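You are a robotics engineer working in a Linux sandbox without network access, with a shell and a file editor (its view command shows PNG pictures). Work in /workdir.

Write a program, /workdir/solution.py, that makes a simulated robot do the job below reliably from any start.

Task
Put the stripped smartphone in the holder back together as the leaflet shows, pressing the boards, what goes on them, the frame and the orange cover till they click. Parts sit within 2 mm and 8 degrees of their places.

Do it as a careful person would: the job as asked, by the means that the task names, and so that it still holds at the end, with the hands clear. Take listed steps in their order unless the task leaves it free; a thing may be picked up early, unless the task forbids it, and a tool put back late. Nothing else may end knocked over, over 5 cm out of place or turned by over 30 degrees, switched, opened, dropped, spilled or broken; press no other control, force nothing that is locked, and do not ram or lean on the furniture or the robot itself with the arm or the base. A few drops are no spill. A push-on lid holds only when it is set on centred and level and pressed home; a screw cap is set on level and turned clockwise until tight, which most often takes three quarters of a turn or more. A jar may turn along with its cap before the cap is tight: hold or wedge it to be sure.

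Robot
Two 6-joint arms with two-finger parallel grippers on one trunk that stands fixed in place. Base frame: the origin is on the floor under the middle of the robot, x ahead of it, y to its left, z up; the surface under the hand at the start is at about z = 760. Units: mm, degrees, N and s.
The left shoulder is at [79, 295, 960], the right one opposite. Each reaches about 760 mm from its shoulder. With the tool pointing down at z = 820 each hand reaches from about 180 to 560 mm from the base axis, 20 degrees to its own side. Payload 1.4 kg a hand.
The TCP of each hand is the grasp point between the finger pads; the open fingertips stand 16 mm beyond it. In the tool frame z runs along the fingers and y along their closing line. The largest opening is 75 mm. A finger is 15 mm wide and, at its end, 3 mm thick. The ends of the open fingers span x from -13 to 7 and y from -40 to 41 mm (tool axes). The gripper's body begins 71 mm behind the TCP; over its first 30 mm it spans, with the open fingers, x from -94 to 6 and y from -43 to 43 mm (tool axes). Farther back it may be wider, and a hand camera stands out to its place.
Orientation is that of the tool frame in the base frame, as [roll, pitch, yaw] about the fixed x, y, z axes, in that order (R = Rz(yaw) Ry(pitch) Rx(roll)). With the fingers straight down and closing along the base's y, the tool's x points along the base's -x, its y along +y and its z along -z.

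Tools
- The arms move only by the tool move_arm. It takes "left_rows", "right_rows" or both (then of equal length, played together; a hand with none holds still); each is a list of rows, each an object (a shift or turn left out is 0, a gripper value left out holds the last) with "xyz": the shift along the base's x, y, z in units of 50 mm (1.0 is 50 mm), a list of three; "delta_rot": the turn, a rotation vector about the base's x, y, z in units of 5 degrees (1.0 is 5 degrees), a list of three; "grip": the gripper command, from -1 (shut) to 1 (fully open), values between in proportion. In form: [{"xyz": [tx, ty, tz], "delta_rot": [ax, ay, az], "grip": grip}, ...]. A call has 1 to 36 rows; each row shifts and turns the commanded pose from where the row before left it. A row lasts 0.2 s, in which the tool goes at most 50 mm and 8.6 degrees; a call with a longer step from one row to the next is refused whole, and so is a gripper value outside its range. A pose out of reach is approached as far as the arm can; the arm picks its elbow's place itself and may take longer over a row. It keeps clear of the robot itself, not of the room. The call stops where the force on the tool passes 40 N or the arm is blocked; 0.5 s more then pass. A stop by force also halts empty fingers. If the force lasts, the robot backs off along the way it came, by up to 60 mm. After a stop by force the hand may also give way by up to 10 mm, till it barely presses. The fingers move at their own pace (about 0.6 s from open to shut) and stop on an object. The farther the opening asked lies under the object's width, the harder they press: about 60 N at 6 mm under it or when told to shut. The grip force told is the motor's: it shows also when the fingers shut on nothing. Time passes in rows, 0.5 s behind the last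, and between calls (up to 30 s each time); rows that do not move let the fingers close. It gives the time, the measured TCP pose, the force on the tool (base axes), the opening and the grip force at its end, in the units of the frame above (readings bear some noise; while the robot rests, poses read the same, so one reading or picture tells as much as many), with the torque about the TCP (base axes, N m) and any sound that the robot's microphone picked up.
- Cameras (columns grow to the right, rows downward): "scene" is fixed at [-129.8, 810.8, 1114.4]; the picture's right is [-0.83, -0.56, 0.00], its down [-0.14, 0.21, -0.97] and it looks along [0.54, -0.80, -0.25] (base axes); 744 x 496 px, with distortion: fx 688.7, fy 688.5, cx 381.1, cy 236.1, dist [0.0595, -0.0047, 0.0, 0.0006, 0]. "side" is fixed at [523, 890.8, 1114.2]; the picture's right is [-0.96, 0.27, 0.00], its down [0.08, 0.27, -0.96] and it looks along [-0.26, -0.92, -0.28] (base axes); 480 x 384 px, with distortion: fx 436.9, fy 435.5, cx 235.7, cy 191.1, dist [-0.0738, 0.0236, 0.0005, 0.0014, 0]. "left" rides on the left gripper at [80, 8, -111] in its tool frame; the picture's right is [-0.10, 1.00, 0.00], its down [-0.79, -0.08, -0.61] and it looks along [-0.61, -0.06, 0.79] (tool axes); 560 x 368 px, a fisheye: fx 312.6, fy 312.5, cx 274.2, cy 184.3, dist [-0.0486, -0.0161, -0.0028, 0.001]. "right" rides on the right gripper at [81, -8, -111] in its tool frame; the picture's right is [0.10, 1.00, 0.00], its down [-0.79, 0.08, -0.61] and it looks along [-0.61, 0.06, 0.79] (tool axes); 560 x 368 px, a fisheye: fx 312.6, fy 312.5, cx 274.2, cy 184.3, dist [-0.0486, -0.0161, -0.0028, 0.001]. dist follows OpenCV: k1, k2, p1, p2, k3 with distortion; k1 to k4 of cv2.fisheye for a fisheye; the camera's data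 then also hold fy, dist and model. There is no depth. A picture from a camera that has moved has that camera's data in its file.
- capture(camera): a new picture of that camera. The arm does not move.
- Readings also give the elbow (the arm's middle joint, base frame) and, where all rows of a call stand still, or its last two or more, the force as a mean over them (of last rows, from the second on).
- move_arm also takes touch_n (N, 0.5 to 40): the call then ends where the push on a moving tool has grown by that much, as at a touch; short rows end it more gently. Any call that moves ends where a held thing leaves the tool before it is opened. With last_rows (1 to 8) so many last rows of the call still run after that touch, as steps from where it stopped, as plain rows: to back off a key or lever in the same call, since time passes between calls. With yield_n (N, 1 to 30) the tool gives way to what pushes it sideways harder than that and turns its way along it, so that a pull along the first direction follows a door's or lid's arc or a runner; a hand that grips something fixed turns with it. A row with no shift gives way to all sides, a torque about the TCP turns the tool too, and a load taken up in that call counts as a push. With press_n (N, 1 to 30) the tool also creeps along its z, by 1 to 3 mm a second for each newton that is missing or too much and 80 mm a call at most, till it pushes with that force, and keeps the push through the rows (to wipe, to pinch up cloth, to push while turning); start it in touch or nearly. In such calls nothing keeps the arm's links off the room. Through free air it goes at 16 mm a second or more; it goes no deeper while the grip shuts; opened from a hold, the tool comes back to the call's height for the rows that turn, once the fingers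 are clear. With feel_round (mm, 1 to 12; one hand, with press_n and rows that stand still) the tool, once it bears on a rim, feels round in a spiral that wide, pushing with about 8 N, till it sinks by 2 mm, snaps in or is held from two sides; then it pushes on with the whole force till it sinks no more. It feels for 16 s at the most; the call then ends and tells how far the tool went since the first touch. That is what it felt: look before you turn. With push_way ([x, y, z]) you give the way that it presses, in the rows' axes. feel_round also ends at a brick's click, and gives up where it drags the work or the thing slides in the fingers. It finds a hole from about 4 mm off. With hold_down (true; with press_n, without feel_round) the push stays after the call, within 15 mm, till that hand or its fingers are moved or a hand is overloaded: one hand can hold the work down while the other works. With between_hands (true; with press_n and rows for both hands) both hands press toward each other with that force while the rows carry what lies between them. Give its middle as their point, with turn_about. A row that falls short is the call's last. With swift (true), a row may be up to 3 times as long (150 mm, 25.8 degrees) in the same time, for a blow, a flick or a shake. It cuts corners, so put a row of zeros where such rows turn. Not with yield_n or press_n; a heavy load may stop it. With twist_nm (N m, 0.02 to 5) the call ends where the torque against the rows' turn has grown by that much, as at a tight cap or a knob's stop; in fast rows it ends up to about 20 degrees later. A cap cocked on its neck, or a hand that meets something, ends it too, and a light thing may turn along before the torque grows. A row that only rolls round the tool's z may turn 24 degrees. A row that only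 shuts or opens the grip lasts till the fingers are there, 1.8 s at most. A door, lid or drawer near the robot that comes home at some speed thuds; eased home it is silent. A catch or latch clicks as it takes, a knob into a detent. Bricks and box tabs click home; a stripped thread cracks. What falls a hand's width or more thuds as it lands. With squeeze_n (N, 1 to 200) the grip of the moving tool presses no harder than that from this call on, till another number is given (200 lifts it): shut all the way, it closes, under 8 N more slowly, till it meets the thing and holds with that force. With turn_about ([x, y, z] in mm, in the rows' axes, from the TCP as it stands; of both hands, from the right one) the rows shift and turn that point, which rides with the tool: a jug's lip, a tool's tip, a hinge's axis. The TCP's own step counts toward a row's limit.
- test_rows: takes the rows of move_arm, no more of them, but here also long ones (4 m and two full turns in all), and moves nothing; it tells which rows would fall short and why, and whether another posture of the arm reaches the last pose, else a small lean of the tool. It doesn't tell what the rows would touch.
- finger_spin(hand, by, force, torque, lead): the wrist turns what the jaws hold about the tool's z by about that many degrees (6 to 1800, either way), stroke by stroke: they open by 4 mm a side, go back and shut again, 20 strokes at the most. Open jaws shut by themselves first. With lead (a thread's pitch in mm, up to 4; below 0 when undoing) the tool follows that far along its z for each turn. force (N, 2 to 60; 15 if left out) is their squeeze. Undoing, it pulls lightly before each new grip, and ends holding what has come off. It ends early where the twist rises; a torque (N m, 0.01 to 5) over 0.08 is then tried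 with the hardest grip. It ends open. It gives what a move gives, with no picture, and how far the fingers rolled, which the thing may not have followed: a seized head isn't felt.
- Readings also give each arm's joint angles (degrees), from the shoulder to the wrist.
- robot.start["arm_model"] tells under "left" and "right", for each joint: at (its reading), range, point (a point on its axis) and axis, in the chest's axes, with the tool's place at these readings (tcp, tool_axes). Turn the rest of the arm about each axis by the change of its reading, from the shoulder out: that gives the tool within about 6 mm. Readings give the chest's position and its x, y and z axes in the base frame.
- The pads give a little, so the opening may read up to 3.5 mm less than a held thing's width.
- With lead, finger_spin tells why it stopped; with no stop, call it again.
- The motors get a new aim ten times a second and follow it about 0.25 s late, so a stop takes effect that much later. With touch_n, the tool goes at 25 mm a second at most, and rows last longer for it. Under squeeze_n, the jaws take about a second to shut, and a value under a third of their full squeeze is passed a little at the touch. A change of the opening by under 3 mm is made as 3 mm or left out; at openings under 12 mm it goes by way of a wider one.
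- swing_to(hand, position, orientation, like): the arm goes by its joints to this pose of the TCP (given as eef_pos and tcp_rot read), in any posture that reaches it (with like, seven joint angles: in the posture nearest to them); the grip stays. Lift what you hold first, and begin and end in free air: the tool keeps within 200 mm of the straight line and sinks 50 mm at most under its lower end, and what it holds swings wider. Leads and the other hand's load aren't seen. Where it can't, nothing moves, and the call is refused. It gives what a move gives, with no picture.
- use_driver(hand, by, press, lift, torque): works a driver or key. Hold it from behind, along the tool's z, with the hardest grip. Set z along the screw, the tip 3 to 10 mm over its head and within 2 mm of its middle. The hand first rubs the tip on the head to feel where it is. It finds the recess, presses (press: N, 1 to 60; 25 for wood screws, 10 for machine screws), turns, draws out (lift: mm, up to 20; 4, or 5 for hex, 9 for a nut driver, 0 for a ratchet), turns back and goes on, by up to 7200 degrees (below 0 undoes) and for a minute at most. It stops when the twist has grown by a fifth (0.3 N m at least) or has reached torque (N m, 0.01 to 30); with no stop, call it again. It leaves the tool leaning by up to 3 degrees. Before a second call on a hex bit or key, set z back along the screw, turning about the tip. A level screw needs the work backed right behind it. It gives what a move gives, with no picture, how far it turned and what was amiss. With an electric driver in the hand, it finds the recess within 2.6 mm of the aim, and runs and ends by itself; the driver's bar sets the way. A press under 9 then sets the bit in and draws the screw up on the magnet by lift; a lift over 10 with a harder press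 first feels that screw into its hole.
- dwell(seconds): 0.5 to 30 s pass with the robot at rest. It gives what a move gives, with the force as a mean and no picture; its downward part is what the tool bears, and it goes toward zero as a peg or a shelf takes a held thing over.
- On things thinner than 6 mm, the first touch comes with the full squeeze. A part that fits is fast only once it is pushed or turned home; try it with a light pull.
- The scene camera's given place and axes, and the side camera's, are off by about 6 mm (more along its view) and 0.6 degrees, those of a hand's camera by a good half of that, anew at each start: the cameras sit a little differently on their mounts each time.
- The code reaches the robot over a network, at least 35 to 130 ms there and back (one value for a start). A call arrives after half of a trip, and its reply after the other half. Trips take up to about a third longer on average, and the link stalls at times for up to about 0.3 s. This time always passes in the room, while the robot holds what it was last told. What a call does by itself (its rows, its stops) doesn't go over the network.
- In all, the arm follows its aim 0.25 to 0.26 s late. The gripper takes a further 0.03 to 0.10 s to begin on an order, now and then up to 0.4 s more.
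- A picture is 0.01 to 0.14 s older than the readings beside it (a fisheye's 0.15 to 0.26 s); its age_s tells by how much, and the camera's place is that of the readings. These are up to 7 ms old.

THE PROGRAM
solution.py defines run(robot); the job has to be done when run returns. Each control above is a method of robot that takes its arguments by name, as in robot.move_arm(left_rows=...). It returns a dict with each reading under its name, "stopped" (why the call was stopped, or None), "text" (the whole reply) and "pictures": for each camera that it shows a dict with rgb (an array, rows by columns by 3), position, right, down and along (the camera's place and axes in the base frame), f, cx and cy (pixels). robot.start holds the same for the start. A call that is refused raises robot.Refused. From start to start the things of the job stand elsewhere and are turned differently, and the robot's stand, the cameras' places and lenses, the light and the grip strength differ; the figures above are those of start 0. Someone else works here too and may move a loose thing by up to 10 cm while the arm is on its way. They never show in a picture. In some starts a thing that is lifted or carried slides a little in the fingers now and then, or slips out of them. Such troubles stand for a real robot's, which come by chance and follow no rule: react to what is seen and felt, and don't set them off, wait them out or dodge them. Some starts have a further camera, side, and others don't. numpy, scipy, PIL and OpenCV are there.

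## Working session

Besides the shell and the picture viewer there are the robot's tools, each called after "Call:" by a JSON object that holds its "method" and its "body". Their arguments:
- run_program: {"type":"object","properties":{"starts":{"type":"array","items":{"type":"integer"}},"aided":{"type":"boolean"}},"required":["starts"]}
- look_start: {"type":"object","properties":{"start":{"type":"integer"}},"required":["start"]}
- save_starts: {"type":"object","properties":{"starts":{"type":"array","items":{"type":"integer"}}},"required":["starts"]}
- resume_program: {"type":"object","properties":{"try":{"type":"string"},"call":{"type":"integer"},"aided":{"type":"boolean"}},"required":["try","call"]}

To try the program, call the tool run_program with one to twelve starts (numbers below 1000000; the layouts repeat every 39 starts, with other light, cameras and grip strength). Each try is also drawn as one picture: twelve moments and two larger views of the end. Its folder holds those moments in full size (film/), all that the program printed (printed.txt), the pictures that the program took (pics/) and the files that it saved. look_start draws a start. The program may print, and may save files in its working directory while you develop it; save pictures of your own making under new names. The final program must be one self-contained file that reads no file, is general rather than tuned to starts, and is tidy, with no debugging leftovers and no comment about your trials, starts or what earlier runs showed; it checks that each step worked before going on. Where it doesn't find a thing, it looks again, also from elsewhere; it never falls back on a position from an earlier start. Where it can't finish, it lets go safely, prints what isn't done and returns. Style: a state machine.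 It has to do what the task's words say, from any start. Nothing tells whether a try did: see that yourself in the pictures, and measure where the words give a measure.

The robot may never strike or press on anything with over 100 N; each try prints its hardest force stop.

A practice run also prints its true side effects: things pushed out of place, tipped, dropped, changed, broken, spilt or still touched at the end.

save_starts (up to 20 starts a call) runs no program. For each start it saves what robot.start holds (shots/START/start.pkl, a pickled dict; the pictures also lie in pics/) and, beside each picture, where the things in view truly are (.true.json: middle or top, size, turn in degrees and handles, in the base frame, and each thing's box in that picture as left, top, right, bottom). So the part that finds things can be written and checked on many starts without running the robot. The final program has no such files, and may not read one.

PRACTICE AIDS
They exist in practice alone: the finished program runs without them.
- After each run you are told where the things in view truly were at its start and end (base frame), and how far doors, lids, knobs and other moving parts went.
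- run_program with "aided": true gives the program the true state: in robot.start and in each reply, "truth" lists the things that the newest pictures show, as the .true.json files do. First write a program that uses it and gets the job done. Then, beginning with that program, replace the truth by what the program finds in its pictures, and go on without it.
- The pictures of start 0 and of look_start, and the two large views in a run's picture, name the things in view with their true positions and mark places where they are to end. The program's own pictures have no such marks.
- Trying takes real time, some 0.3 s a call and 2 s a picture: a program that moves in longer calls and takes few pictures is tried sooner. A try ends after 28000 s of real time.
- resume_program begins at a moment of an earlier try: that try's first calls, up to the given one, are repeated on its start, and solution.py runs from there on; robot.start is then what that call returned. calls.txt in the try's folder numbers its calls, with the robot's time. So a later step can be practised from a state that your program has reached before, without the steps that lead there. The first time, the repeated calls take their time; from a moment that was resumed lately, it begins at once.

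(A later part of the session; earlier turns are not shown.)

View /tmp/a.png

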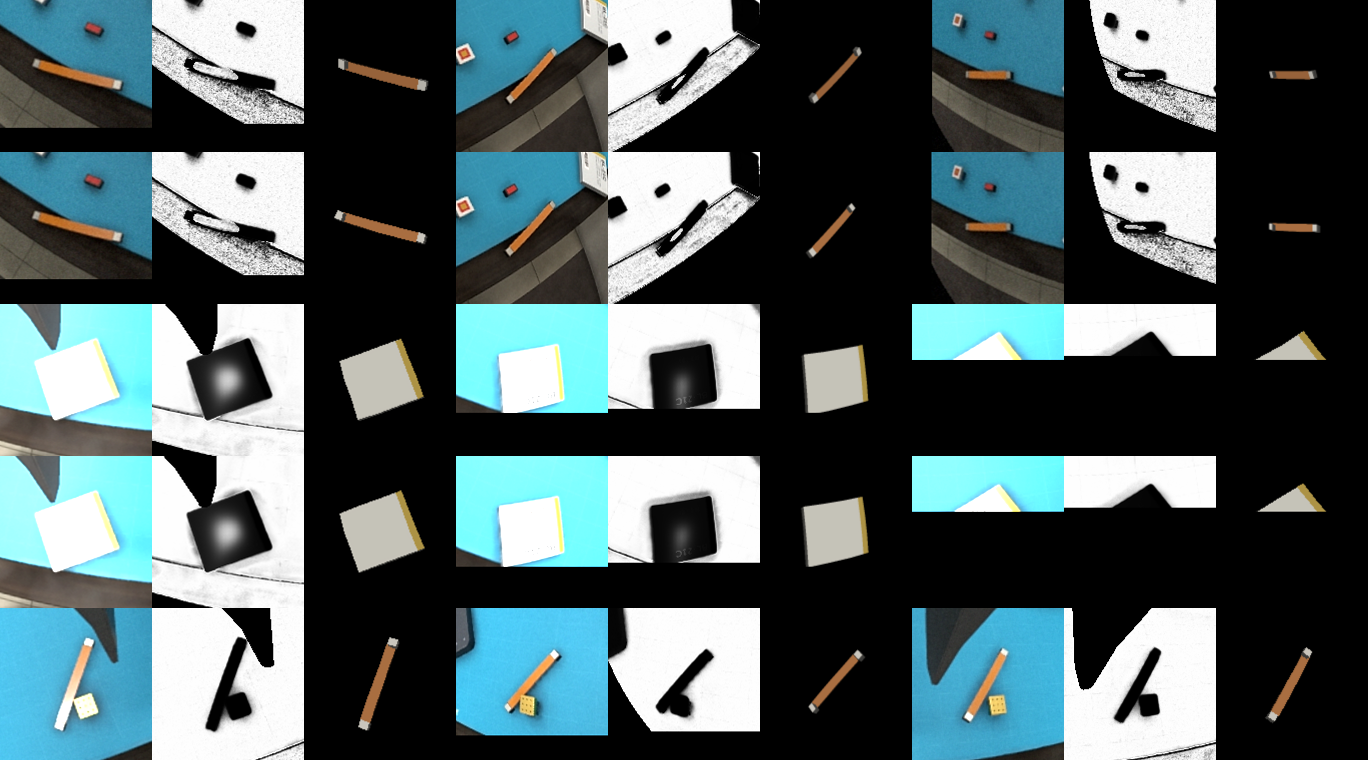

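```bash
cd /workdir; ls; cat solution.py; wc -l dev/src/*; cat dev/aid.py
```

```text
dev
pics
runs
shots
solution.py
start0
t2.py
truth_tab.py
import sys; sys.path.insert(0,'/workdir/dev')
import aid
def run(robot):
    aid.go(robot,cheat=False,limit=1900)
   105 dev/src/10_geometry.py
   116 dev/src/20_shapes.py
   223 dev/src/25_parts.py
   263 dev/src/30_view.py
   275 dev/src/35_find.py
   410 dev/src/40_arm.py
   107 dev/src/50_grasp.py
   257 dev/src/60_plan.py
   506 dev/src/70_job.py
  2262 total
"""dev: Job with a chosen subset of parts and true poses in place of the first survey"""
from pre import *
from t_plan import true_pose
import traceback
class Aided(Job):
    only=None;cheat=True;limit=2400;most=6
    @property
    def due(s):
        if s.robot.t>s.limit: return None
        return next((p for p in s.bench.parts if p not in s.bench.seated and p not in s.skipped and (s.only is None or p.name.split()[0] in s.only)),None)
    skipped=()
    def setback(s,then):
        if s.part and s.setbacks[s.part]>=s.most and not s.arm.gripped and 'board' not in s.part.name:
            P('SKIP',s.part.name);s.skipped+=(s.part,);s.arm.lift(10) if apply(s.arm.hand,TIP)[2]<45 else 0;return State.NEXT
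        return Job.setback(s,then)
    def survey(s):
        if s.surveys or not s.cheat: return Job.survey(s)
        s.surveys=1;TR=truth(devrun.startno())
        for p in s.bench.parts:
            q,tilt=true_pose(p,TR)
            if tilt>60: q=resting(p,q@turn('x',90 if tilt<130 else 180),q[:2,3],q[2,3])
            elif tilt>2: q=resting(p,q,q[:2,3],None)
            s.bench.note(p,q)
        s.doubtful={p for p,q in s.bench.poses.items() if q[2,2]<.999};return State.NEXT
def go(robot,**kw):
    job=Aided(devrun.Rec(robot));job.__dict__.update(kw)
    try: job.run()
    except Exception: P(traceback.format_exc());print('CRASH',traceback.format_exc()[-300:])
    P('END t',job.robot.t,'cpu',time.process_time(),'setbacks',{p and p.name:n for p,n in job.setbacks.items() if n});flush()
```

```bash
cd /workdir/dev/src; cat 10_geometry.py 20_shapes.py 25_parts.py
```

```text
import contextlib
import copy
import enum
import functools
import itertools
import math
from collections import Counter
from dataclasses import dataclass, replace

import cv2
import numpy as np
from scipy.spatial.transform import Rotation

cv2.setNumThreads(1)
DEG = math.pi / 180


# ---------------------------------------------------------------- geometry

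def pose(rotation=None, place=(0, 0, 0)):
    m = np.eye(4)
    if rotation is not None:
        m[:3, :3] = rotation
    m[:3, 3] = place
    return m


def shift(x=0.0, y=0.0, z=0.0):
    return pose(None, (x, y, z))


def inverse(m):
    return pose(m[:3, :3].T, -m[:3, :3].T @ m[:3, 3])


def apply(m, points):
    return np.asarray(points, float) @ m[:3, :3].T + m[:3, 3]


def spin(axis, angle):
    """Rotation matrix about a unit axis (radians)."""
    x, y, z = axis
    c, s = math.cos(angle), math.sin(angle)
    t = 1 - c
    return np.array([[t * x * x + c, t * x * y - s * z, t * x * z + s * y],
                     [t * x * y + s * z, t * y * y + c, t * y * z - s * x],
                     [t * x * z - s * y, t * y * z + s * x, t * z * z + c]])


def turn(axis, degrees):
    """Pose that turns about the x, y or z axis."""
    return pose(spin(np.eye(3)["xyz".index(axis)], degrees * DEG))


def from_vector(vector):
    angle = math.sqrt(vector @ vector)
    return spin(vector / angle, angle) if angle > 1e-12 else np.eye(3)


def to_vector(rotation):
    return cv2.Rodrigues(np.ascontiguousarray(rotation))[0].ravel() if np.trace(rotation) < 2.99 else \
        0.5 * np.array([rotation[2, 1] - rotation[1, 2], rotation[0, 2] - rotation[2, 0],
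                        rotation[1, 0] - rotation[0, 1]]) * (1 + (3 - np.trace(rotation)) / 6)


def from_twist(twist):
    return pose(from_vector(twist[3:]), twist[:3])


def to_twist(m):
    return np.concatenate([m[:3, 3], to_vector(m[:3, :3])])


def miss_between(a, b):
    """The shift and turn that lead from one pose to another, in the outer frame's axes."""
    return np.concatenate([b[:3, 3] - a[:3, 3], to_vector(b[:3, :3] @ a[:3, :3].T)])


def apart(a, b):
    """Distance (mm) and angle (degrees) between two poses."""
    twist = to_twist(inverse(a) @ b)
    return np.linalg.norm(twist[:3]), np.linalg.norm(twist[3:]) / DEG


def heading(m):
    return math.atan2(m[1, 0], m[0, 0]) / DEG


def unit(vector):
    vector = np.asarray(vector, float)
    return vector / (np.linalg.norm(vector, axis=-1, keepdims=True) + 1e-12)


def certainty(mm, degrees):
    """Information matrix of a pose that is known to within these spreads."""
    spread = np.concatenate([np.broadcast_to(mm, 3), np.broadcast_to(degrees, 3) * DEG])
    return np.diag(spread ** -2.0)


FINGERS_DOWN = pose(np.diag([-1.0, 1.0, -1.0]))


def hand_pose(place, bearing=0.0, lean=0.0):
    """The hand with its fingers closing level, leaning its tips out towards a bearing."""
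    return shift(*place) @ turn("z", bearing) @ turn("y", -lean) @ FINGERS_DOWN


# ---------------------------------------------------------------- edge models
# An edge model has a row for each sample point: place, direction, the way into the face that it
# bounds, the colour step expected on entering that face (zero: any), and the normals of the two
# faces that meet there.

UP = np.array([0.0, 0.0, 1.0])
ANY = (0, 0, 0)
BLUE, YELLOW, DARK, WOOD = np.array([[45, 130, 160], [200, 160, 40], [65, 65, 68], [150, 115, 50.0]])


def edge(a, b, inward, step=ANY, faces=(UP, UP), gap=2.0, trim=1.0):
    a, b = np.array(a, float), np.array(b, float)
    length = np.linalg.norm(b - a)
    trim = min(trim, length / 3)
    along = np.linspace(trim, length - trim, max(2, round((length - 2 * trim) / gap) + 1))
    rest = np.concatenate([unit(b - a), inward, unit(step), *faces])
    return np.hstack([a + along[:, None] * unit(b - a), np.tile(rest, (len(along), 1))])


def outline(x0, x1, y0, y1, z, step=ANY, gap=2.0, trim=1.0):
    """The four edges of a level rectangle."""
    more = dict(step=step, gap=gap, trim=trim)
    return np.vstack([edge((x0, y0, z), (x0, y1, z), (1, 0, 0), **more),
                      edge((x1, y0, z), (x1, y1, z), (-1, 0, 0), **more),
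                      edge((x0, y0, z), (x1, y0, z), (0, 1, 0), **more),
                      edge((x0, y1, z), (x1, y1, z), (0, -1, 0), **more)])


def moved(edges, m):
    vectors = edges.reshape(-1, 6, 3).copy()
    vectors[:, [0, 1, 2, 4, 5]] = vectors[:, [0, 1, 2, 4, 5]] @ m[:3, :3].T
    vectors[:, 0] += m[:3, 3]
    return vectors.reshape(-1, 18)


# ---------------------------------------------------------------- the bench
# The mat frame has its origin on the mat under the holder's middle, x away from the robot,
# y along the phone towards its camera end and z up.

TABLE_Z, TABLE_EDGE, STAND_Z = -6.0, -220.0, 6.8
MAT = (-190.2, 79.9, -330.8, 330.8)
JAWS = [(30.9, 35.95, -21.25, 21.25), (-35.95, -30.9, -21.25, 21.25),
        (-16.3, 16.3, 71.5, 76.53), (-16.3, 16.3, -76.53, -71.5)]
JAW_Z = 19.3
HOLDER = (39.92, 88.0, 15.58)
FLOOR_Z = 19.5
TRAVEL_Z = 68.0
MAT_HEIGHT = 760 - TABLE_Z       # over the floor, roughly
STAND_FRONT, STAND_TOP, PILLAR = 167.0, 855.0, 85.0     # the robot's stand and the radius of a shoulder on it
LEAFLET_FOOT, LEAFLET_NORMAL, LEAFLET_SPAN = np.array([83.0, 0, -3]), np.array([-0.866, 0, 0.5]), (-170, 260)
HOLDER_CORNERS = np.array([[x * sx, y * sy, z] for sx, sy in itertools.product((-1, 1), (-1, -0.3, 0.3, 1))
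                           for x, y, z in ((41, 89, 0), (41, 89, 16), (36, 77, 22))])
KNOB_CORNERS = np.array(list(itertools.product((-10, 10), (-112, -88), (0, 19))), float)


def level_rim(x0, x1, y0, y1, z):
    corners = np.array([[x0, y0, z], [x1, y0, z], [x1, y1, z], [x0, y1, z], [x0, y0, z]])
    return np.vstack([np.linspace(a, b, 40) for a, b in zip(corners, corners[1:])])


MAT_RIM, BENCH_RIM = level_rim(*MAT, 0), level_rim(TABLE_EDGE, 200, -450, 450, TABLE_Z)
LEAFLET_RIM = level_rim(LEAFLET_FOOT[0] - 2, 400, LEAFLET_SPAN[0] - 4, LEAFLET_SPAN[1] + 4, 0)
LEAFLET_FACE = LEAFLET_RIM + (LEAFLET_RIM[:, :1] - LEAFLET_FOOT[0]) * [-0.5, 0, 0.866]


def bench_edges():
    x, y, z = HOLDER
    x0, x1, y0, y1 = MAT
    rows = [outline(*jaw, JAW_Z, YELLOW - DARK, gap=1.5) for jaw in JAWS]
    for inward, a, b in (((-1, 0, 0), (x, -y, z), (x, y, z)), ((0, 1, 0), (-x, -y, z), (x, -y, z)),
                         ((0, -1, 0), (-x, y, z), (x, y, z))):
        rows.append(edge(a, b, inward, DARK - BLUE, (np.array(inward),) * 2, gap=3.0, trim=3.0))
    for inward, a, b, beyond in (((-1, 0, 0), (x1, y0, 0), (x1, y1, 0), WOOD),
                                 ((1, 0, 0), (x0, y0, 0), (x0, y1, 0), DARK),
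                                 ((0, 1, 0), (x0, y0, 0), (x1, y0, 0), DARK),
                                 ((0, -1, 0), (x0, y1, 0), (x1, y1, 0), DARK)):
        rows.append(edge(a, b, inward, BLUE - beyond, gap=7.0, trim=15.0))
    return np.vstack(rows)


BENCH_EDGES = bench_edges()

# ---------------------------------------------------------------- the hand
# In the tool frame the straight side of the fingers faces the camera (+x), and they flare out
# on the other side.

TIP_Z, TIP_HALF, TIP_THICK = 15.9, 6.0, 2.7
TIP = np.array([0, 0, TIP_Z])
FULL_OPENING = 75.0
WRIST, WRIST_LINK = np.array([-44, 0, -166.3]), 74.0      # where the last two axes meet, and how far behind the one before lies
HAND_HULL = np.array([[x, y, z] for x, z, half in ((6, -58, 55), (-94, -60, 55), (-98, -130, 45), (-90, -200, 50),
                                                   (0, -200, 50), (102, -110, 24), (82, -92, 24))
                      for y in (-half, half)])
FINGER_SECTIONS = [(TIP_Z, -TIP_HALF, TIP_THICK), (1, -18, 5.2), (-12.3, -30, 7.5), (-28, -48, 14), (-45, -70, 21),
                   (-60, -90, 23)]      # z, the flared side's x, thickness


def finger_corners(opening, side):
    return np.array([[x, side * (opening / 2 + y), z] for z, back, thick in FINGER_SECTIONS
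                     for x in (TIP_HALF, back) for y in (0, thick)])


def finger_edges(opening):
    rows = []
    for side in (-1, 1):
        inner_tip, outer_tip, knee, root, back_tip, flare = (np.array([
            [5.7, 0, 14.75], [6.06, 2.69, 15.44], [6.18, 7.51, -12.28], [6.26, 21.08, -45], [-6.18, -0.1, 13.95],
            [-30.9, 0.78, -14]]) + [0, opening / 2, 0]) * [1, side, 1]
        front, inner = np.eye(3)[0], np.array([0, -side, 0])
        for a, b, inward, face in ((outer_tip, knee, inner, front), (knee, root, inner, front),
                                   (inner_tip, outer_tip, -UP, front), (inner_tip, back_tip, -UP, inner),
                                   (back_tip, flare, front, inner)):
            rows.append(edge(a, b, inward, (-0.4, -1, -1), (face, face), gap=1.6, trim=1.5))
    return np.vstack(rows)


# ---------------------------------------------------------------- the parts
# A part's frame has its origin under its middle and, once it is seated, the mat frame's axes.

class Paint(enum.Enum):
    """Red, green and blue in the light from above, with the mat as the standard; then how much it shines."""
    RED = (1.17, 0.5, 0.45, 0)
    AMBER = (1.3, 0.85, 0.5, 0.3)
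    ORANGE = (1.43, 0.72, 0.38, 0)
    YELLOW = (1.33, 1.13, 0.53, 0)
    GREEN = (0.53, 0.77, 0.57, 0.9)
    BLUE = (0.55, 0.68, 1.0, 0.3)
    NAVY = (0.6, 0.66, 0.76, 0.9)
    BLACK = (0.39, 0.39, 0.42, 0.4)
    GLASS = (0.47, 0.45, 0.44, 1)
    GREY = (0.62, 0.64, 0.67, 0)
    MESH = (0.84, 0.8, 0.73, 0.2)
    WHITE = (1.52, 1.5, 1.42, 0)
    STEEL = (1.02, 1.0, 0.95, 0.5)
    SILVER = (1.55, 1.52, 1.45, 0.9)
    GOLD = (1.4, 1.17, 0.6, 1)

    @property
    def rgb(self):
        return np.array(self.value[:3])


@dataclass
class Shape:
    """A block, a disc or a flat patch on a part; one without paint is a hole."""
    size: tuple
    z: tuple
    paint: Paint
    at: tuple = (0.0, 0.0)
    corner: float = 0.0
    solid: bool = True

    def covers(self, points, margin=0.0):
        beyond = np.abs(points[:, :2] - self.at) - np.array(self.size) / 2 + self.corner
        return np.linalg.norm(np.maximum(beyond, 0), axis=1) + np.minimum(beyond.max(1), 0) < self.corner + margin

    def rim(self, gap):
        """Points round its outline, and their outward normals."""
        flat, points, normals = np.array(self.size) / 2 - self.corner, [], []
        trim = 0 if self.corner else 0.9
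        for normal in np.array([[1, 0], [0, 1], [-1, 0], [0, -1]]):
            across = normal[::-1] * [-1, 1]
            out, half = abs(flat @ normal), abs(flat @ across)
            if half > trim:
                for along in np.linspace(trim - half, half - trim, max(2, int(2 * half / gap))):
                    points.append((out + self.corner) * normal + along * across)
                    normals.append(normal)
            count = math.ceil(self.corner * math.pi / 2 / gap)
            for angle in (np.arange(count) + 0.5) * math.pi / 2 / max(count, 1):
                normals.append(normal * math.cos(angle) + across * math.sin(angle))
                points.append(out * normal + half * across + self.corner * normals[-1])
        return np.array(points) + self.at, np.column_stack([normals, np.zeros(len(normals))])

    def faces(self):
        """Its faces' outlines and normals, the top last."""
        corners = np.array([(1, 1), (-1, 1), (-1, -1), (1, -1), (1, 1)]) * (np.array(self.size) / 2 - self.corner) + self.at
        ring = []
        for quarter, (a, b) in enumerate(zip(corners, corners[1:])):
            angles = (quarter + np.linspace(0, 1, 4 if self.corner else 1)[::-1]) * math.pi / 2
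            arc = (a + self.corner * np.column_stack([np.cos(angles), np.sin(angles)]))[::-1]
            count = math.ceil(np.linalg.norm(b - a) / 20)
            ring += [*arc[:-1], *(arc[-1] + (b - a) * i / count for i in range(count))]
        low, high = (np.column_stack([ring, np.full(len(ring), z)]) for z in self.z)
        for i in range(len(ring)) if self.solid else ():
            yield np.array([low[i - 1], low[i], high[i], high[i - 1]]), unit(np.cross(low[i] - low[i - 1], UP))
        if self.solid:
            yield low, -UP
        yield high, UP


def patch(size, z, paint, at=(0.0, 0.0), corner=0.0):
    return Shape(size, (z, z), paint, at, corner, False)


def spot(width, z, paint, at=(0.0, 0.0)):
    return patch((width, width), z, paint, at, width / 2)


def socket(size, at, board):
    """The low wall round a seat on a board."""
    return [Shape((size[0] + 2.5, size[1] + 2.5), (2, 3.1), Paint.STEEL, at), patch(size, 2.85, board, at)]


@dataclass
class Grip:
    """Two opposite faces: their normal's axis, their middle, how far apart and how long and high they are."""
    axis: int
    middle: tuple
    width: float
    length: float
    z: tuple
    floor: float        # the fingers stay this far over the part's underside at its seat
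    cost: float = 0.0


class Guide(enum.Enum):
    """What leads a part into its seat; the value is the way to draw its low corner, outwards or inwards."""
    POCKET = 1
    NOTHING = 0
    LID = -1


class Part:
    """A part with its seat (on the phone or on a board), the height of the rim round that, and where to press it."""

    def __init__(self, name, shapes, seat, symmetry, rim, grips=None, floor=0.0, on=None, guide=Guide.POCKET,
                 clicks=True, press=(0, 0, 0), on_stand=False):
        self.name, self.shapes, self.symmetry, self.on, self.clicks = name, shapes, symmetry, on, clicks
        self.seat, self.rim, self.guide, self.on_stand = shift(*seat), rim, guide, on_stand
        self.press_at, self.press_opening = np.array(press[:2], float), press[2]
        solids = [shape for shape in shapes if shape.solid]
        self.half = np.max([np.abs(s.at) + np.array(s.size) / 2 for s in solids], axis=0)
        self.height = max(s.z[1] for s in solids)
        self.radius = np.linalg.norm(self.half)
        self.small = self.radius < 12
        self.thin = self.small and self.height < 4      # it doesn't stand out of the fingers far enough to be pressed in them
        self.middle = np.array([0, 0, self.height / 2])
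        self.corners = np.array(list(itertools.product(*zip(-self.half, self.half), (0, self.height))))
        self.skirt = np.array([[*point, min(self.height, 3)] for point in Shape(2 * self.half, (0, 0), None).rim(1.5)[0]])
        self.stand = np.array([[*-np.maximum(self.half - 2.5, 3), -STAND_Z], [*np.maximum(self.half - 2.5, 3), -0.5]])
        self.stand_corners = np.array(list(itertools.product(*self.stand.T)))
        self.blocks = np.array([[[*(s.at + k * np.array(s.size) / 2), z] for k, z in zip((-1, 1), s.z)] for s in solids])
        self.grips = grips or [Grip(axis, (0, 0), 2 * self.half[axis], 2 * self.half[1 - axis], (0, self.height), floor)
                               for axis in (0, 1) if 2 * self.half[axis] < FULL_OPENING - 10]
        self.edges = np.vstack([rows for shape in shapes for rows in self.edges_of(shape)])
        outlines, normals, self.paints = zip(*((*face, shape.paint) for shape in shapes for face in shape.faces()))
        self.points, self.normals = np.vstack(outlines), np.array(normals)
        self.starts = np.cumsum([0, *map(len, outlines)])       # where each face's outline begins among the points
        self.looks = np.array([paint.value if paint else (0, 0, 0, 0) for paint in self.paints])

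    def edges_of(self, shape):
        points, outward = shape.rim(1.2 if self.radius < 20 else 2.0)
        below = [s.paint for s in self.shapes[:self.shapes.index(shape)] if s.covers(np.array([shape.at]))[0]]
        step = unit(shape.paint.rgb - below[-1].rgb) if below and shape.paint and below[-1] else ANY
        each = np.ones((len(points), 1))
        along = np.cross(UP, outward)
        yield np.hstack([points, each * shape.z[1], along, -outward, each * step, each * UP, each * UP])
        if shape.solid and shape.z[0] == 0:
            facing = outward - 0.25 * UP
            yield np.hstack([points, each * shape.z[0], along, each * UP, each * ANY, facing, facing])
            yield np.hstack([points, each * shape.z[0], along, -outward, each * ANY, each * -UP, each * -UP])

    def edges_from(self, eye):
        """The edges that the part itself doesn't hide from a place in its frame."""
        points = self.edges[:, None, :3]
        way = unit(eye - points) + 1e-9
        inset = np.array([0.5, 0.5, 0.3])
        a, b = (self.blocks[:, 0] + inset - points) / way, (self.blocks[:, 1] - inset - points) / way
        hidden = np.maximum(np.minimum(a, b).max(2), 0.6) < np.maximum(a, b).min(2)
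        return self.edges[~hidden.any(1)]

    def turns(self):
        """The turns about its z that leave it as it is."""
        return [turn("z", 360 * i / self.symmetry) for i in range(self.symmetry)]

    def facings(self, odd):
        """The rotations that lay it upright each way round or, for a small part and if odd ones are wanted, on any face."""
        if not self.small:
            return [turn("z", angle) for angle in range(0, 360 // self.symmetry, 90 if np.ptp(self.half) < 5 else 180)]
        return [np.eye(4)] + ([turn("x", 90), turn("x", 180)] + [turn("y", 90)] * (self.symmetry < 4)) * odd


def make_parts():
    """The parts in the leaflet's order."""
    p = Paint
    loose = dict(rim=2.1, floor=3.0, clicks=False)
    logic = Part("logic board", [
        Shape((50, 34.5), (0, 2), p.NAVY), *socket((13.1, 15.2), (13.15, -7.85), p.NAVY),
        *socket((15.2, 14.2), (-11.5, -6.7), p.NAVY), *socket((10.2, 10.2), (12.0, 10.7), p.NAVY),
        *socket((12.2, 12.2), (-12.5, 10.2), p.NAVY),
        *[Shape((3.5, 12.05), (2, 6.55), p.STEEL, (x, 0.1)) for x in (-23.27, 23.27)]],
        (0, 30.7, FLOOR_Z), 1, 2.1, on_stand=True,
        grips=[Grip(0, (0, 0.1), 50, 12, (2, 6.5), 3.0)] + [Grip(1, (x, 0.1), 12, 3.5, (2, 6.5), 3.4, 3) for x in (-23.3, 23.3)])
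    charging = Part("charging board", [
        Shape((28.1, 21.3), (0, 2), p.GREEN), *socket((12.2, 18.3), (-7.02, -0.36), p.GREEN),
        Shape((7, 6.85), (2, 5.55), p.SILVER, (6.75, -7.9))],
        (-5.6, -53.5, FLOOR_Z), 1, 2.1, on_stand=True, press=(-1, 2, 0),
        grips=[Grip(axis, (6.75, -7.9), 7, 7, (2, 5.5), floor) for axis, floor in ((0, 3.3), (1, 2.7))])
    return [
        Part("headphone module", [Shape((7.9, 12.9), (0, 5.7), p.WHITE),
                                  *[patch((5.85, 1.55), 5.9, p.GOLD, (0, y)) for y in (-3.63, 0, 3.63)]],
             (17, 57.8, FLOOR_Z), 2, **loose),
        Part("selfie camera", [Shape((9.1, 9.1), (0, 5.0), p.AMBER), spot(5.85, 5.25, p.GLASS)],
             (-17, 59.5, FLOOR_Z), 4, **loose),
        Part("earpiece", [Shape((13.95, 6.95), (0, 4.95), p.BLACK), patch((11.4, 4.9), 5.15, p.RED)],
             (0, 61, FLOOR_Z), 2, **loose),
        Part("vibration motor", [Shape((9.85, 9.85), (0, 5.1), p.SILVER, corner=4.925), spot(6.6, 5.25, p.BLUE)],
             (17.5, -55.5, FLOOR_Z), 12, **loose),
        charging, logic,
        Part("sim reader", [Shape((13.1, 15.1), (0, 3.7), p.WHITE), patch((7.9, 8.9), 3.9, p.RED),
                            patch((4.7, 5.3), 3.95, p.GOLD)],
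             (13.15, -7.85, 2), 2, 1.6, floor=2.1, on=logic, on_stand=True),
        Part("shield can", [Shape((15.0, 14.05), (0, 3.7), p.GOLD)],
             (-11.6, -8.2, 2), 2, 1.6, floor=2.1, on=logic, on_stand=True),
        Part("wide camera", [Shape((10, 10), (0, 5.15), p.BLACK), spot(5.8, 5.9, p.BLUE), spot(2.8, 5.9, p.GLASS)],
             (12.0, 10.7, 2), 4, 1.6, floor=2.8, on=logic),
        Part("main camera", [Shape((11.9, 11.9), (0, 6.75), p.SILVER), spot(9.65, 7.15, p.GLASS)],
             (-12.5, 10.2, 2), 4, 1.6, floor=3.4, on=logic),
        Part("loudspeaker", [Shape((11.9, 18), (0, 5.2), p.GREY), patch((8.5, 13.3), 5.6, p.MESH)],
             (-6.7, -0.6, 2), 2, 1.6, floor=2.8, on=charging),
        Part("battery", [Shape((48, 52), (0, 5.85), p.WHITE), patch((48, 4.4), 5.9, p.YELLOW, (0, 23.8))],
             (0, -15.1, FLOOR_Z), 1, **loose),
        Part("link strip", [Shape((7.2, 60.2), (4.3, 5.27), p.AMBER),
                            *[Shape((6.3, 5.1), (0, 5.55), p.SILVER, (0, y)) for y in (-33.33, 33.33)]],
             (1.4, -14.7, FLOOR_Z + 2), 2, 1.6, guide=Guide.NOTHING, press=(0, 0, 64),
             grips=[Grip(0, (0, 0), 7, 30, (4.3, 5.3), 3.6)]),
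        Part("connector clip", [Shape((18.6, 9.1), (1.4, 2.35), p.STEEL),
                                *[Shape((5.6, 8.9), (0, 3.6), p.STEEL, (x, 0)) for x in (-12.1, 12.1)],
                                *[spot(1.85, 3.7, p.BLACK, (x, 0)) for x in (-12.0, 12.0)]],
             (1.4, -11.7, 5.7), 2, 0.8, floor=1.0, on=logic, guide=Guide.NOTHING, on_stand=True),
        Part("mid frame", [Shape((55.6, 137), (0, 10.5), p.GREY, corner=7.2), patch((53, 53.9), 10.5, None, (0, -14.95)),
                           patch((36.6, 13.4), 10.7, p.WHITE, (0, 23.66)), spot(10.7, 10.5, None, (-12.5, 40.75)),
                           spot(8.7, 10.5, None, (12.1, 41.25))],
             (0, 0, FLOOR_Z), 1, 4.0, floor=4.0, guide=Guide.LID, press=(0, -13, 66)),
        Part("rear cover", [Shape((59.05, 140), (0, 10.3), p.ORANGE, corner=9.3),
                            patch((41.9, 17.9), 10.7, p.BLACK, (0, 40.73), 5.2)],
             (0, 0, FLOOR_Z + 1), 1, 7.0, floor=4.0, guide=Guide.LID, press=(0, 0, 40))]
```

```bash
cd /workdir/dev/src; cat 30_view.py
```

```text
# ---------------------------------------------------------------- pictures

MAT_SHADE, TABLE_SHADE, WOOD_SHADE = np.float32([[0.36, 0.92, 1.09], [0.28, 0.24, 0.21], [1.35, 1.0, 0.33]])
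BENCH_SPREAD = np.float32([0.14, 0.045, 0.03])


def tint(shades):
    """Colours as brightness (log), red over green, and green over blue."""
    red, green, blue = np.moveaxis(shades, -1, 0)
    whole = red + green + blue + 0.2
    return np.stack([np.log(whole), (red - green) / whole, (green - blue) / whole], -1)


def likeness(change, spread):
    """From 0 to 1: how little a difference of tints is."""
    change = change / spread
    return (1 + np.einsum("...i,...i", change, change) / 10) ** -3


def average(image, weight, reach, otherwise):
    """The weighted mean round each pixel, and how much weight there is."""
    both = np.dstack([image * weight[..., None], weight]).astype(np.float32)
    both = cv2.GaussianBlur(cv2.resize(both, None, fx=0.25, fy=0.25, interpolation=cv2.INTER_AREA), (0, 0), reach / 4)
    both = cv2.resize(both, weight.shape[::-1])
    return (both[..., :-1] + 0.02 * otherwise) / (both[..., -1:] + 0.02), both[..., -1:]


class View:
    """A picture with its lens and its camera's pose."""

    def __init__(self, picture):
        self.rgb = picture["rgb"]
        self.focal = np.array([picture["f"], picture.get("fy", picture["f"])])
        self.centre = np.array([picture["cx"], picture["cy"]])
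        self.dist = np.array(picture.get("dist", np.zeros(5)), float)
        self.fisheye = picture.get("model") == "fisheye"
        axes = np.array([picture["right"], picture["down"], picture["along"]]).T
        self.camera = pose(Rotation.from_matrix(axes).as_matrix(), picture["position"])
        self.free = np.zeros(self.rgb.shape[:2], bool)
        self.free[4:-4, 4:-4] = True
        self.q = self.opening = self.hand = None

    def shades(self):
        """Its colours with the mat as the standard of light."""
        image = self.rgb.astype(np.float32)
        mat = (blueness(image) > 0.9) & self.free
        if mat.sum() < 200:
            mat = self.free
        else:
            cast = np.median(image[mat][:, 1] / image[mat][:, 2]) / 0.84
            image *= np.float32([1 / cast, 1, cast])
        light = image[..., 1:].mean(2, keepdims=True)
        return image / (average(light, mat, 24, np.median(light[mat]))[0] + 1)

    def tints(self):
        return tint(self.shades)

    def bare(self):
        """The colours of the bench without the things on it, and how much the picture is like that (0 to 1)."""
        mat, fits = self.mat, []
        for colour, region in ((MAT_SHADE, mat), (TABLE_SHADE, ~mat), (WOOD_SHADE, ~mat)):
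            for slack in (2.2, 1.0):
                weight = likeness(self.tints - tint(colour), slack * BENCH_SPREAD) ** 3 * (region & self.free & self.bench)
                colour, support = average(self.shades, weight, 14, colour)
            fits.append((colour, cv2.GaussianBlur(weight, (0, 0), 2) + support[..., 0]))
        (blue, _), (table, table_support), (wood, wood_support) = fits
        beyond = np.where((table_support > wood_support)[..., None], table, wood)
        blend = ((self.shades - beyond) * (blue - beyond)).sum(2) / ((blue - beyond) ** 2).sum(2)
        near = cv2.blur(np.float32(mat), (7, 7))
        colours = beyond + (blue - beyond) * np.clip(blend, near > 0.99, near > 0.01)[..., None]
        change = self.tints - tint(colours)
        change[..., 0] *= np.where(change[..., 0] < 0, 0.45, 1)      # it may lie in a shadow
        return colours, likeness(change, BENCH_SPREAD)

    def mat(self):
        return self.cover([MAT_RIM])

    def bench(self):
        """The pixels that show where parts may lie."""
        return self.cover([BENCH_RIM]) & ~self.cover([LEAFLET_RIM, LEAFLET_FACE])

    def cover(self, rims=(), solids=()):
        """The pixels within these outlines, or behind these small convex things."""
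        mask = np.zeros(self.free.shape, np.uint8)
        for points in rims:
            cv2.fillPoly(mask, [np.rint(self.pixels(points)).astype(np.int32)], 1)
        for points in solids:
            cv2.fillConvexPoly(mask, cv2.convexHull(np.rint(self.pixels(points)).astype(np.int32)), 1)
        return mask > 0

    @property
    def eye(self):
        return self.camera[:3, 3]

    def lens(self, points):
        """Pixels of points in the camera's frame."""
        k, flat, depth = self.dist, points[..., :2], points[..., 2:]
        if self.fisheye:
            radius = np.linalg.norm(flat, axis=-1, keepdims=True) + 1e-9
            angle = np.minimum(np.arctan2(radius, depth), 1.3)
            a2 = angle * angle
            flat = flat * angle * (1 + a2 * (k[0] + a2 * (k[1] + a2 * (k[2] + a2 * k[3])))) / radius
        else:
            flat = np.clip(flat / np.maximum(depth, 1e-3), -1.2, 1.2)
            r2 = (flat * flat).sum(-1, keepdims=True)
            flat = flat * (1 + r2 * (k[0] + r2 * k[1]))
        return flat * self.focal + self.centre

    def pixels(self, points):
        return self.lens(apply(inverse(self.camera), points))

    def shows(self, pixels, seen=None):
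        rows, columns = self.free.shape
        u = np.clip(np.rint(pixels[..., 0]).astype(int), 0, columns - 1)
        v = np.clip(np.rint(pixels[..., 1]).astype(int), 0, rows - 1)
        return (self.free if seen is None else seen)[v, u]

    def colours(self, pixels, image=None):
        flat = pixels.astype(np.float32).reshape(-1, pixels.shape[-2], 2)
        image = self.rgb.astype(np.float32) if image is None else image
        parts = [cv2.remap(image, flat[i:i + 30000], None, cv2.INTER_LINEAR) for i in range(0, len(flat), 30000)]
        return np.concatenate(parts).reshape(*pixels.shape[:-1], -1)

    def plan(self, x, y, z):
        """Colours on a level grid (rows x, columns y), and where they are seen."""
        pixels = self.pixels(np.stack(np.broadcast_arrays(x[:, None], y[None], z), -1))
        return self.colours(pixels), self.shows(pixels)

    def hide_hand(self, mount, margin, cargo=()):
        """Leaves out what the fingers, and any convex things in them, cover."""
        hidden = np.zeros(self.free.shape, np.uint8)
        fingers = [finger_corners(self.opening, side) for side in (-1, 1)]
        for piece in [*(f[:12] for f in fingers), *(f[8:] for f in fingers), *cargo]:
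            corners = self.lens(apply(inverse(mount), piece))
            cv2.fillConvexPoly(hidden, cv2.convexHull(np.rint(16 * corners).astype(np.int32)), 1, shift=4)
        hidden = cv2.dilate(hidden, cv2.getStructuringElement(cv2.MORPH_ELLIPSE, (2 * margin + 1,) * 2))
        v, u = np.indices(hidden.shape)
        self.free = (hidden == 0) & (np.hypot(u - self.centre[0], v - self.centre[1]) < 0.9 * self.focal[0])
        self.free &= (v > 3) & (v < self.centre[1] + 0.3 * self.focal[1]) & (u > 3) & (u < u.max() - 3)


def find_edges(view, placed, edges, reach):
    """Looks across each visible model edge for the picture's edge.

    Returns its offsets (pixels), their strengths, and the offsets' slopes for a twist of the model.
    """
    to_camera = inverse(view.camera) @ placed
    sight = unit(inverse(to_camera)[:3, 3] - edges[:, :3])
    edges = edges[((sight * edges[:, 12:15]).sum(1) > 0.03) | ((sight * edges[:, 15:18]).sum(1) > 0.03)]
    points = apply(to_camera, edges[:, :3])
    pixels = view.lens(points)
    seen = view.shows(pixels)
    edges, points, pixels = edges[seen], points[seen], pixels[seen]
    if not len(edges):
        return np.zeros(0), np.zeros(0), np.zeros((0, 6))
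    slopes = np.stack([view.lens(points + 0.01 * axis) - pixels for axis in to_camera[:3, :3].T], 1) / 0.01
    along = unit((slopes * edges[:, 3:6, None]).sum(1))
    across = np.stack([-along[:, 1], along[:, 0]], 1)
    across *= np.where(((slopes * edges[:, 6:9, None]).sum(1) * across).sum(1) < 0, -1, 1)[:, None]
    steps = np.arange(-reach - 1, reach + 1.01, 0.5)
    grid = (pixels[:, None, None] + steps[:, None, None] * across[:, None, None]
            + np.array([-1.0, 0, 1])[:, None] * along[:, None, None]).astype(np.float32)
    profile = cv2.remap(view.rgb.astype(np.float32), grid.reshape(len(edges), -1, 2), None, cv2.INTER_CUBIC)
    profile = profile.reshape(len(edges), len(steps), 3, 3).mean(2)
    change, steps = profile[:, 2:] - profile[:, :-2], steps[1:-1]
    size = np.linalg.norm(change, axis=2) + 1e-6
    expected = np.maximum((change * edges[:, None, 9:12]).sum(2), 0) ** 2 / size
    response = np.where(edges[:, 9:12].any(1)[:, None], expected, size)
    before, middle, after = response[:, :-2], response[:, 1:-1], response[:, 2:]
    merit = np.where((middle >= before) & (middle >= after), middle, 0) * np.exp(-0.5 * (steps[1:-1] / reach) ** 2)
    best = np.arange(len(edges)), merit.argmax(1)
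    a, b, c = before[best], middle[best], after[best]
    offsets = steps[1:-1][best[1]] + 0.25 * np.clip((a - c) / (a - 2 * b + c - 1e-9), -1, 1)
    slopes = (slopes * across[:, None]).sum(2)
    return offsets, np.where(merit[best] > 0, b, 0), np.hstack([slopes, np.cross(edges[:, :3], slopes)])


@dataclass
class Fit:
    pose: np.ndarray
    information: np.ndarray
    matched: float      # how many sample points lie on an edge of the picture
    share: float        # and what part of the visible ones that is
    resemblance: float = 0.0


def fit_edges(sights, start, information, reaches, expected=None):
    """The pose at which edge models lie best on their pictures; sights are (view, edges) pairs."""
    expected = start if expected is None else expected
    placed, total, matched, count = start, information, 0.0, 0
    for reach in reaches:
        offsets, strengths, slopes = map(np.concatenate, zip(*(
            find_edges(view, placed, edges, reach) for view, edges in sights)))
        trust = strengths ** 2 / (strengths ** 2 + 6.0 ** 2)
        strayed, twist = to_twist(inverse(expected) @ placed), np.zeros(6)
        for width in (0.8, 0.6, 0.4, 0.3, 0.3):
            weights = 4 * trust / (1 + ((offsets - slopes @ twist) / max(width * reach, 0.5)) ** 2) ** 2
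            total = (slopes * weights[:, None]).T @ slopes + information
            twist = np.linalg.solve(total, slopes.T @ (weights * offsets) - information @ strayed)
        placed = placed @ from_twist(twist)
        matched, count = (trust * (np.abs(offsets - slopes @ twist) < 0.7)).sum(), len(offsets)
    return Fit(placed, total, matched, matched / max(count, 1))


def blueness(colours):
    """From 0 to 1: how much a colour is the mat's."""
    red, green, blue = np.moveaxis(colours, -1, 0)
    cool = (np.minimum(green, blue) - red) / (np.maximum(green, blue) + 25)
    even = green / (blue + 1)
    return np.clip((cool - 0.14) / 0.14, 0, 1) * np.clip((even - 0.58) / 0.1, 0, 1) * np.clip((1.25 - even) / 0.15, 0, 1)


def find_mat(views):
    """The mat frame in the base frame, roughly, from pictures whose cameras are in the base frame."""
    cell, best = 5.0, (0.0, None)
    x, y = np.arange(-100, 1100, cell), np.arange(-800, 800, cell)
    votes = np.zeros((len(x), len(y)), np.float32)
    for view in views:
        colours, seen = view.plan(x, y, MAT_HEIGHT)
        blue = blueness(colours)
        votes += seen * (blue - 0.5 * (1 - blue) * (colours[..., 0] > 1.3 * colours[..., 2] + 10) - 0.1)
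    u, v = np.meshgrid(np.arange(-50, 51) * cell, np.arange(-80, 81) * cell, indexing="ij")
    for bearing in range(-12, 13, 2):
        local = apply(turn("z", -bearing), np.stack([u, v, 0 * u], -1))
        depth = np.minimum.reduce([local[..., 0] - MAT[0], MAT[1] - local[..., 0],
                                   local[..., 1] - MAT[2], MAT[3] - local[..., 1]])
        pattern = (np.clip(depth / cell, -1, 1) * (depth > -40)).astype(np.float32)
        scores = cv2.matchTemplate(votes, pattern, cv2.TM_CCORR) / (pattern > 0).sum()
        i, j = np.unravel_index(scores.argmax(), scores.shape)
        if scores[i, j] > best[0]:
            best = scores[i, j], shift(x[i + 50], y[j + 80], MAT_HEIGHT) @ turn("z", bearing)
    return best[1] if best[0] > 0.25 else None


def find_bench(view):
    """Guesses at the bench's pose in a view whose camera pose may be far off."""
    cell = 2.0
    x, y = np.arange(-260, 150, cell), np.arange(-400, 400, cell)
    u, v = np.meshgrid(x[20:-20], y[20:-20], indexing="ij")
    low, low_seen = view.plan(x, y, 0.0)
    high, high_seen = view.plan(x, y, JAW_Z)
    blue = (blueness(low) - 0.5) * low_seen
    yellow = np.clip(5 * (high[..., 1] - high[..., 2]) / (high.sum(-1) + 30), 0, 1) * high_seen
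    guesses = []
    for bearing in (-6, -3, 0, 3, 6):
        a, b, _ = np.moveaxis(apply(turn("z", -bearing), np.stack([u, v, 0 * u], -1)), -1, 0)
        depth = np.minimum.reduce([a - MAT[0], MAT[1] - a, b - MAT[2], MAT[3] - b])
        jaws = sum(((a > x0 - 1) & (a < x1 + 1) & (b > y0) & (b < y1)) for x0, x1, y0, y1 in JAWS).astype(np.float32)
        patterns = ((blue, np.clip(depth / 6, -1, 1) * (np.abs(depth) < 25)),
                    (yellow, 12 * (cv2.GaussianBlur(jaws, (0, 0), 1) - cv2.GaussianBlur(jaws, (0, 0), 3))))
        scores = [cv2.matchTemplate(image.astype(np.float32), pattern.astype(np.float32), cv2.TM_CCORR)
                  for image, pattern in patterns]
        for score in (scores[0] + scores[1], scores[1]):
            i, j = np.unravel_index(score.argmax(), score.shape)
            guesses.append(shift((i - 20) * cell, (j - 20) * cell) @ turn("z", bearing))
    return guesses
```

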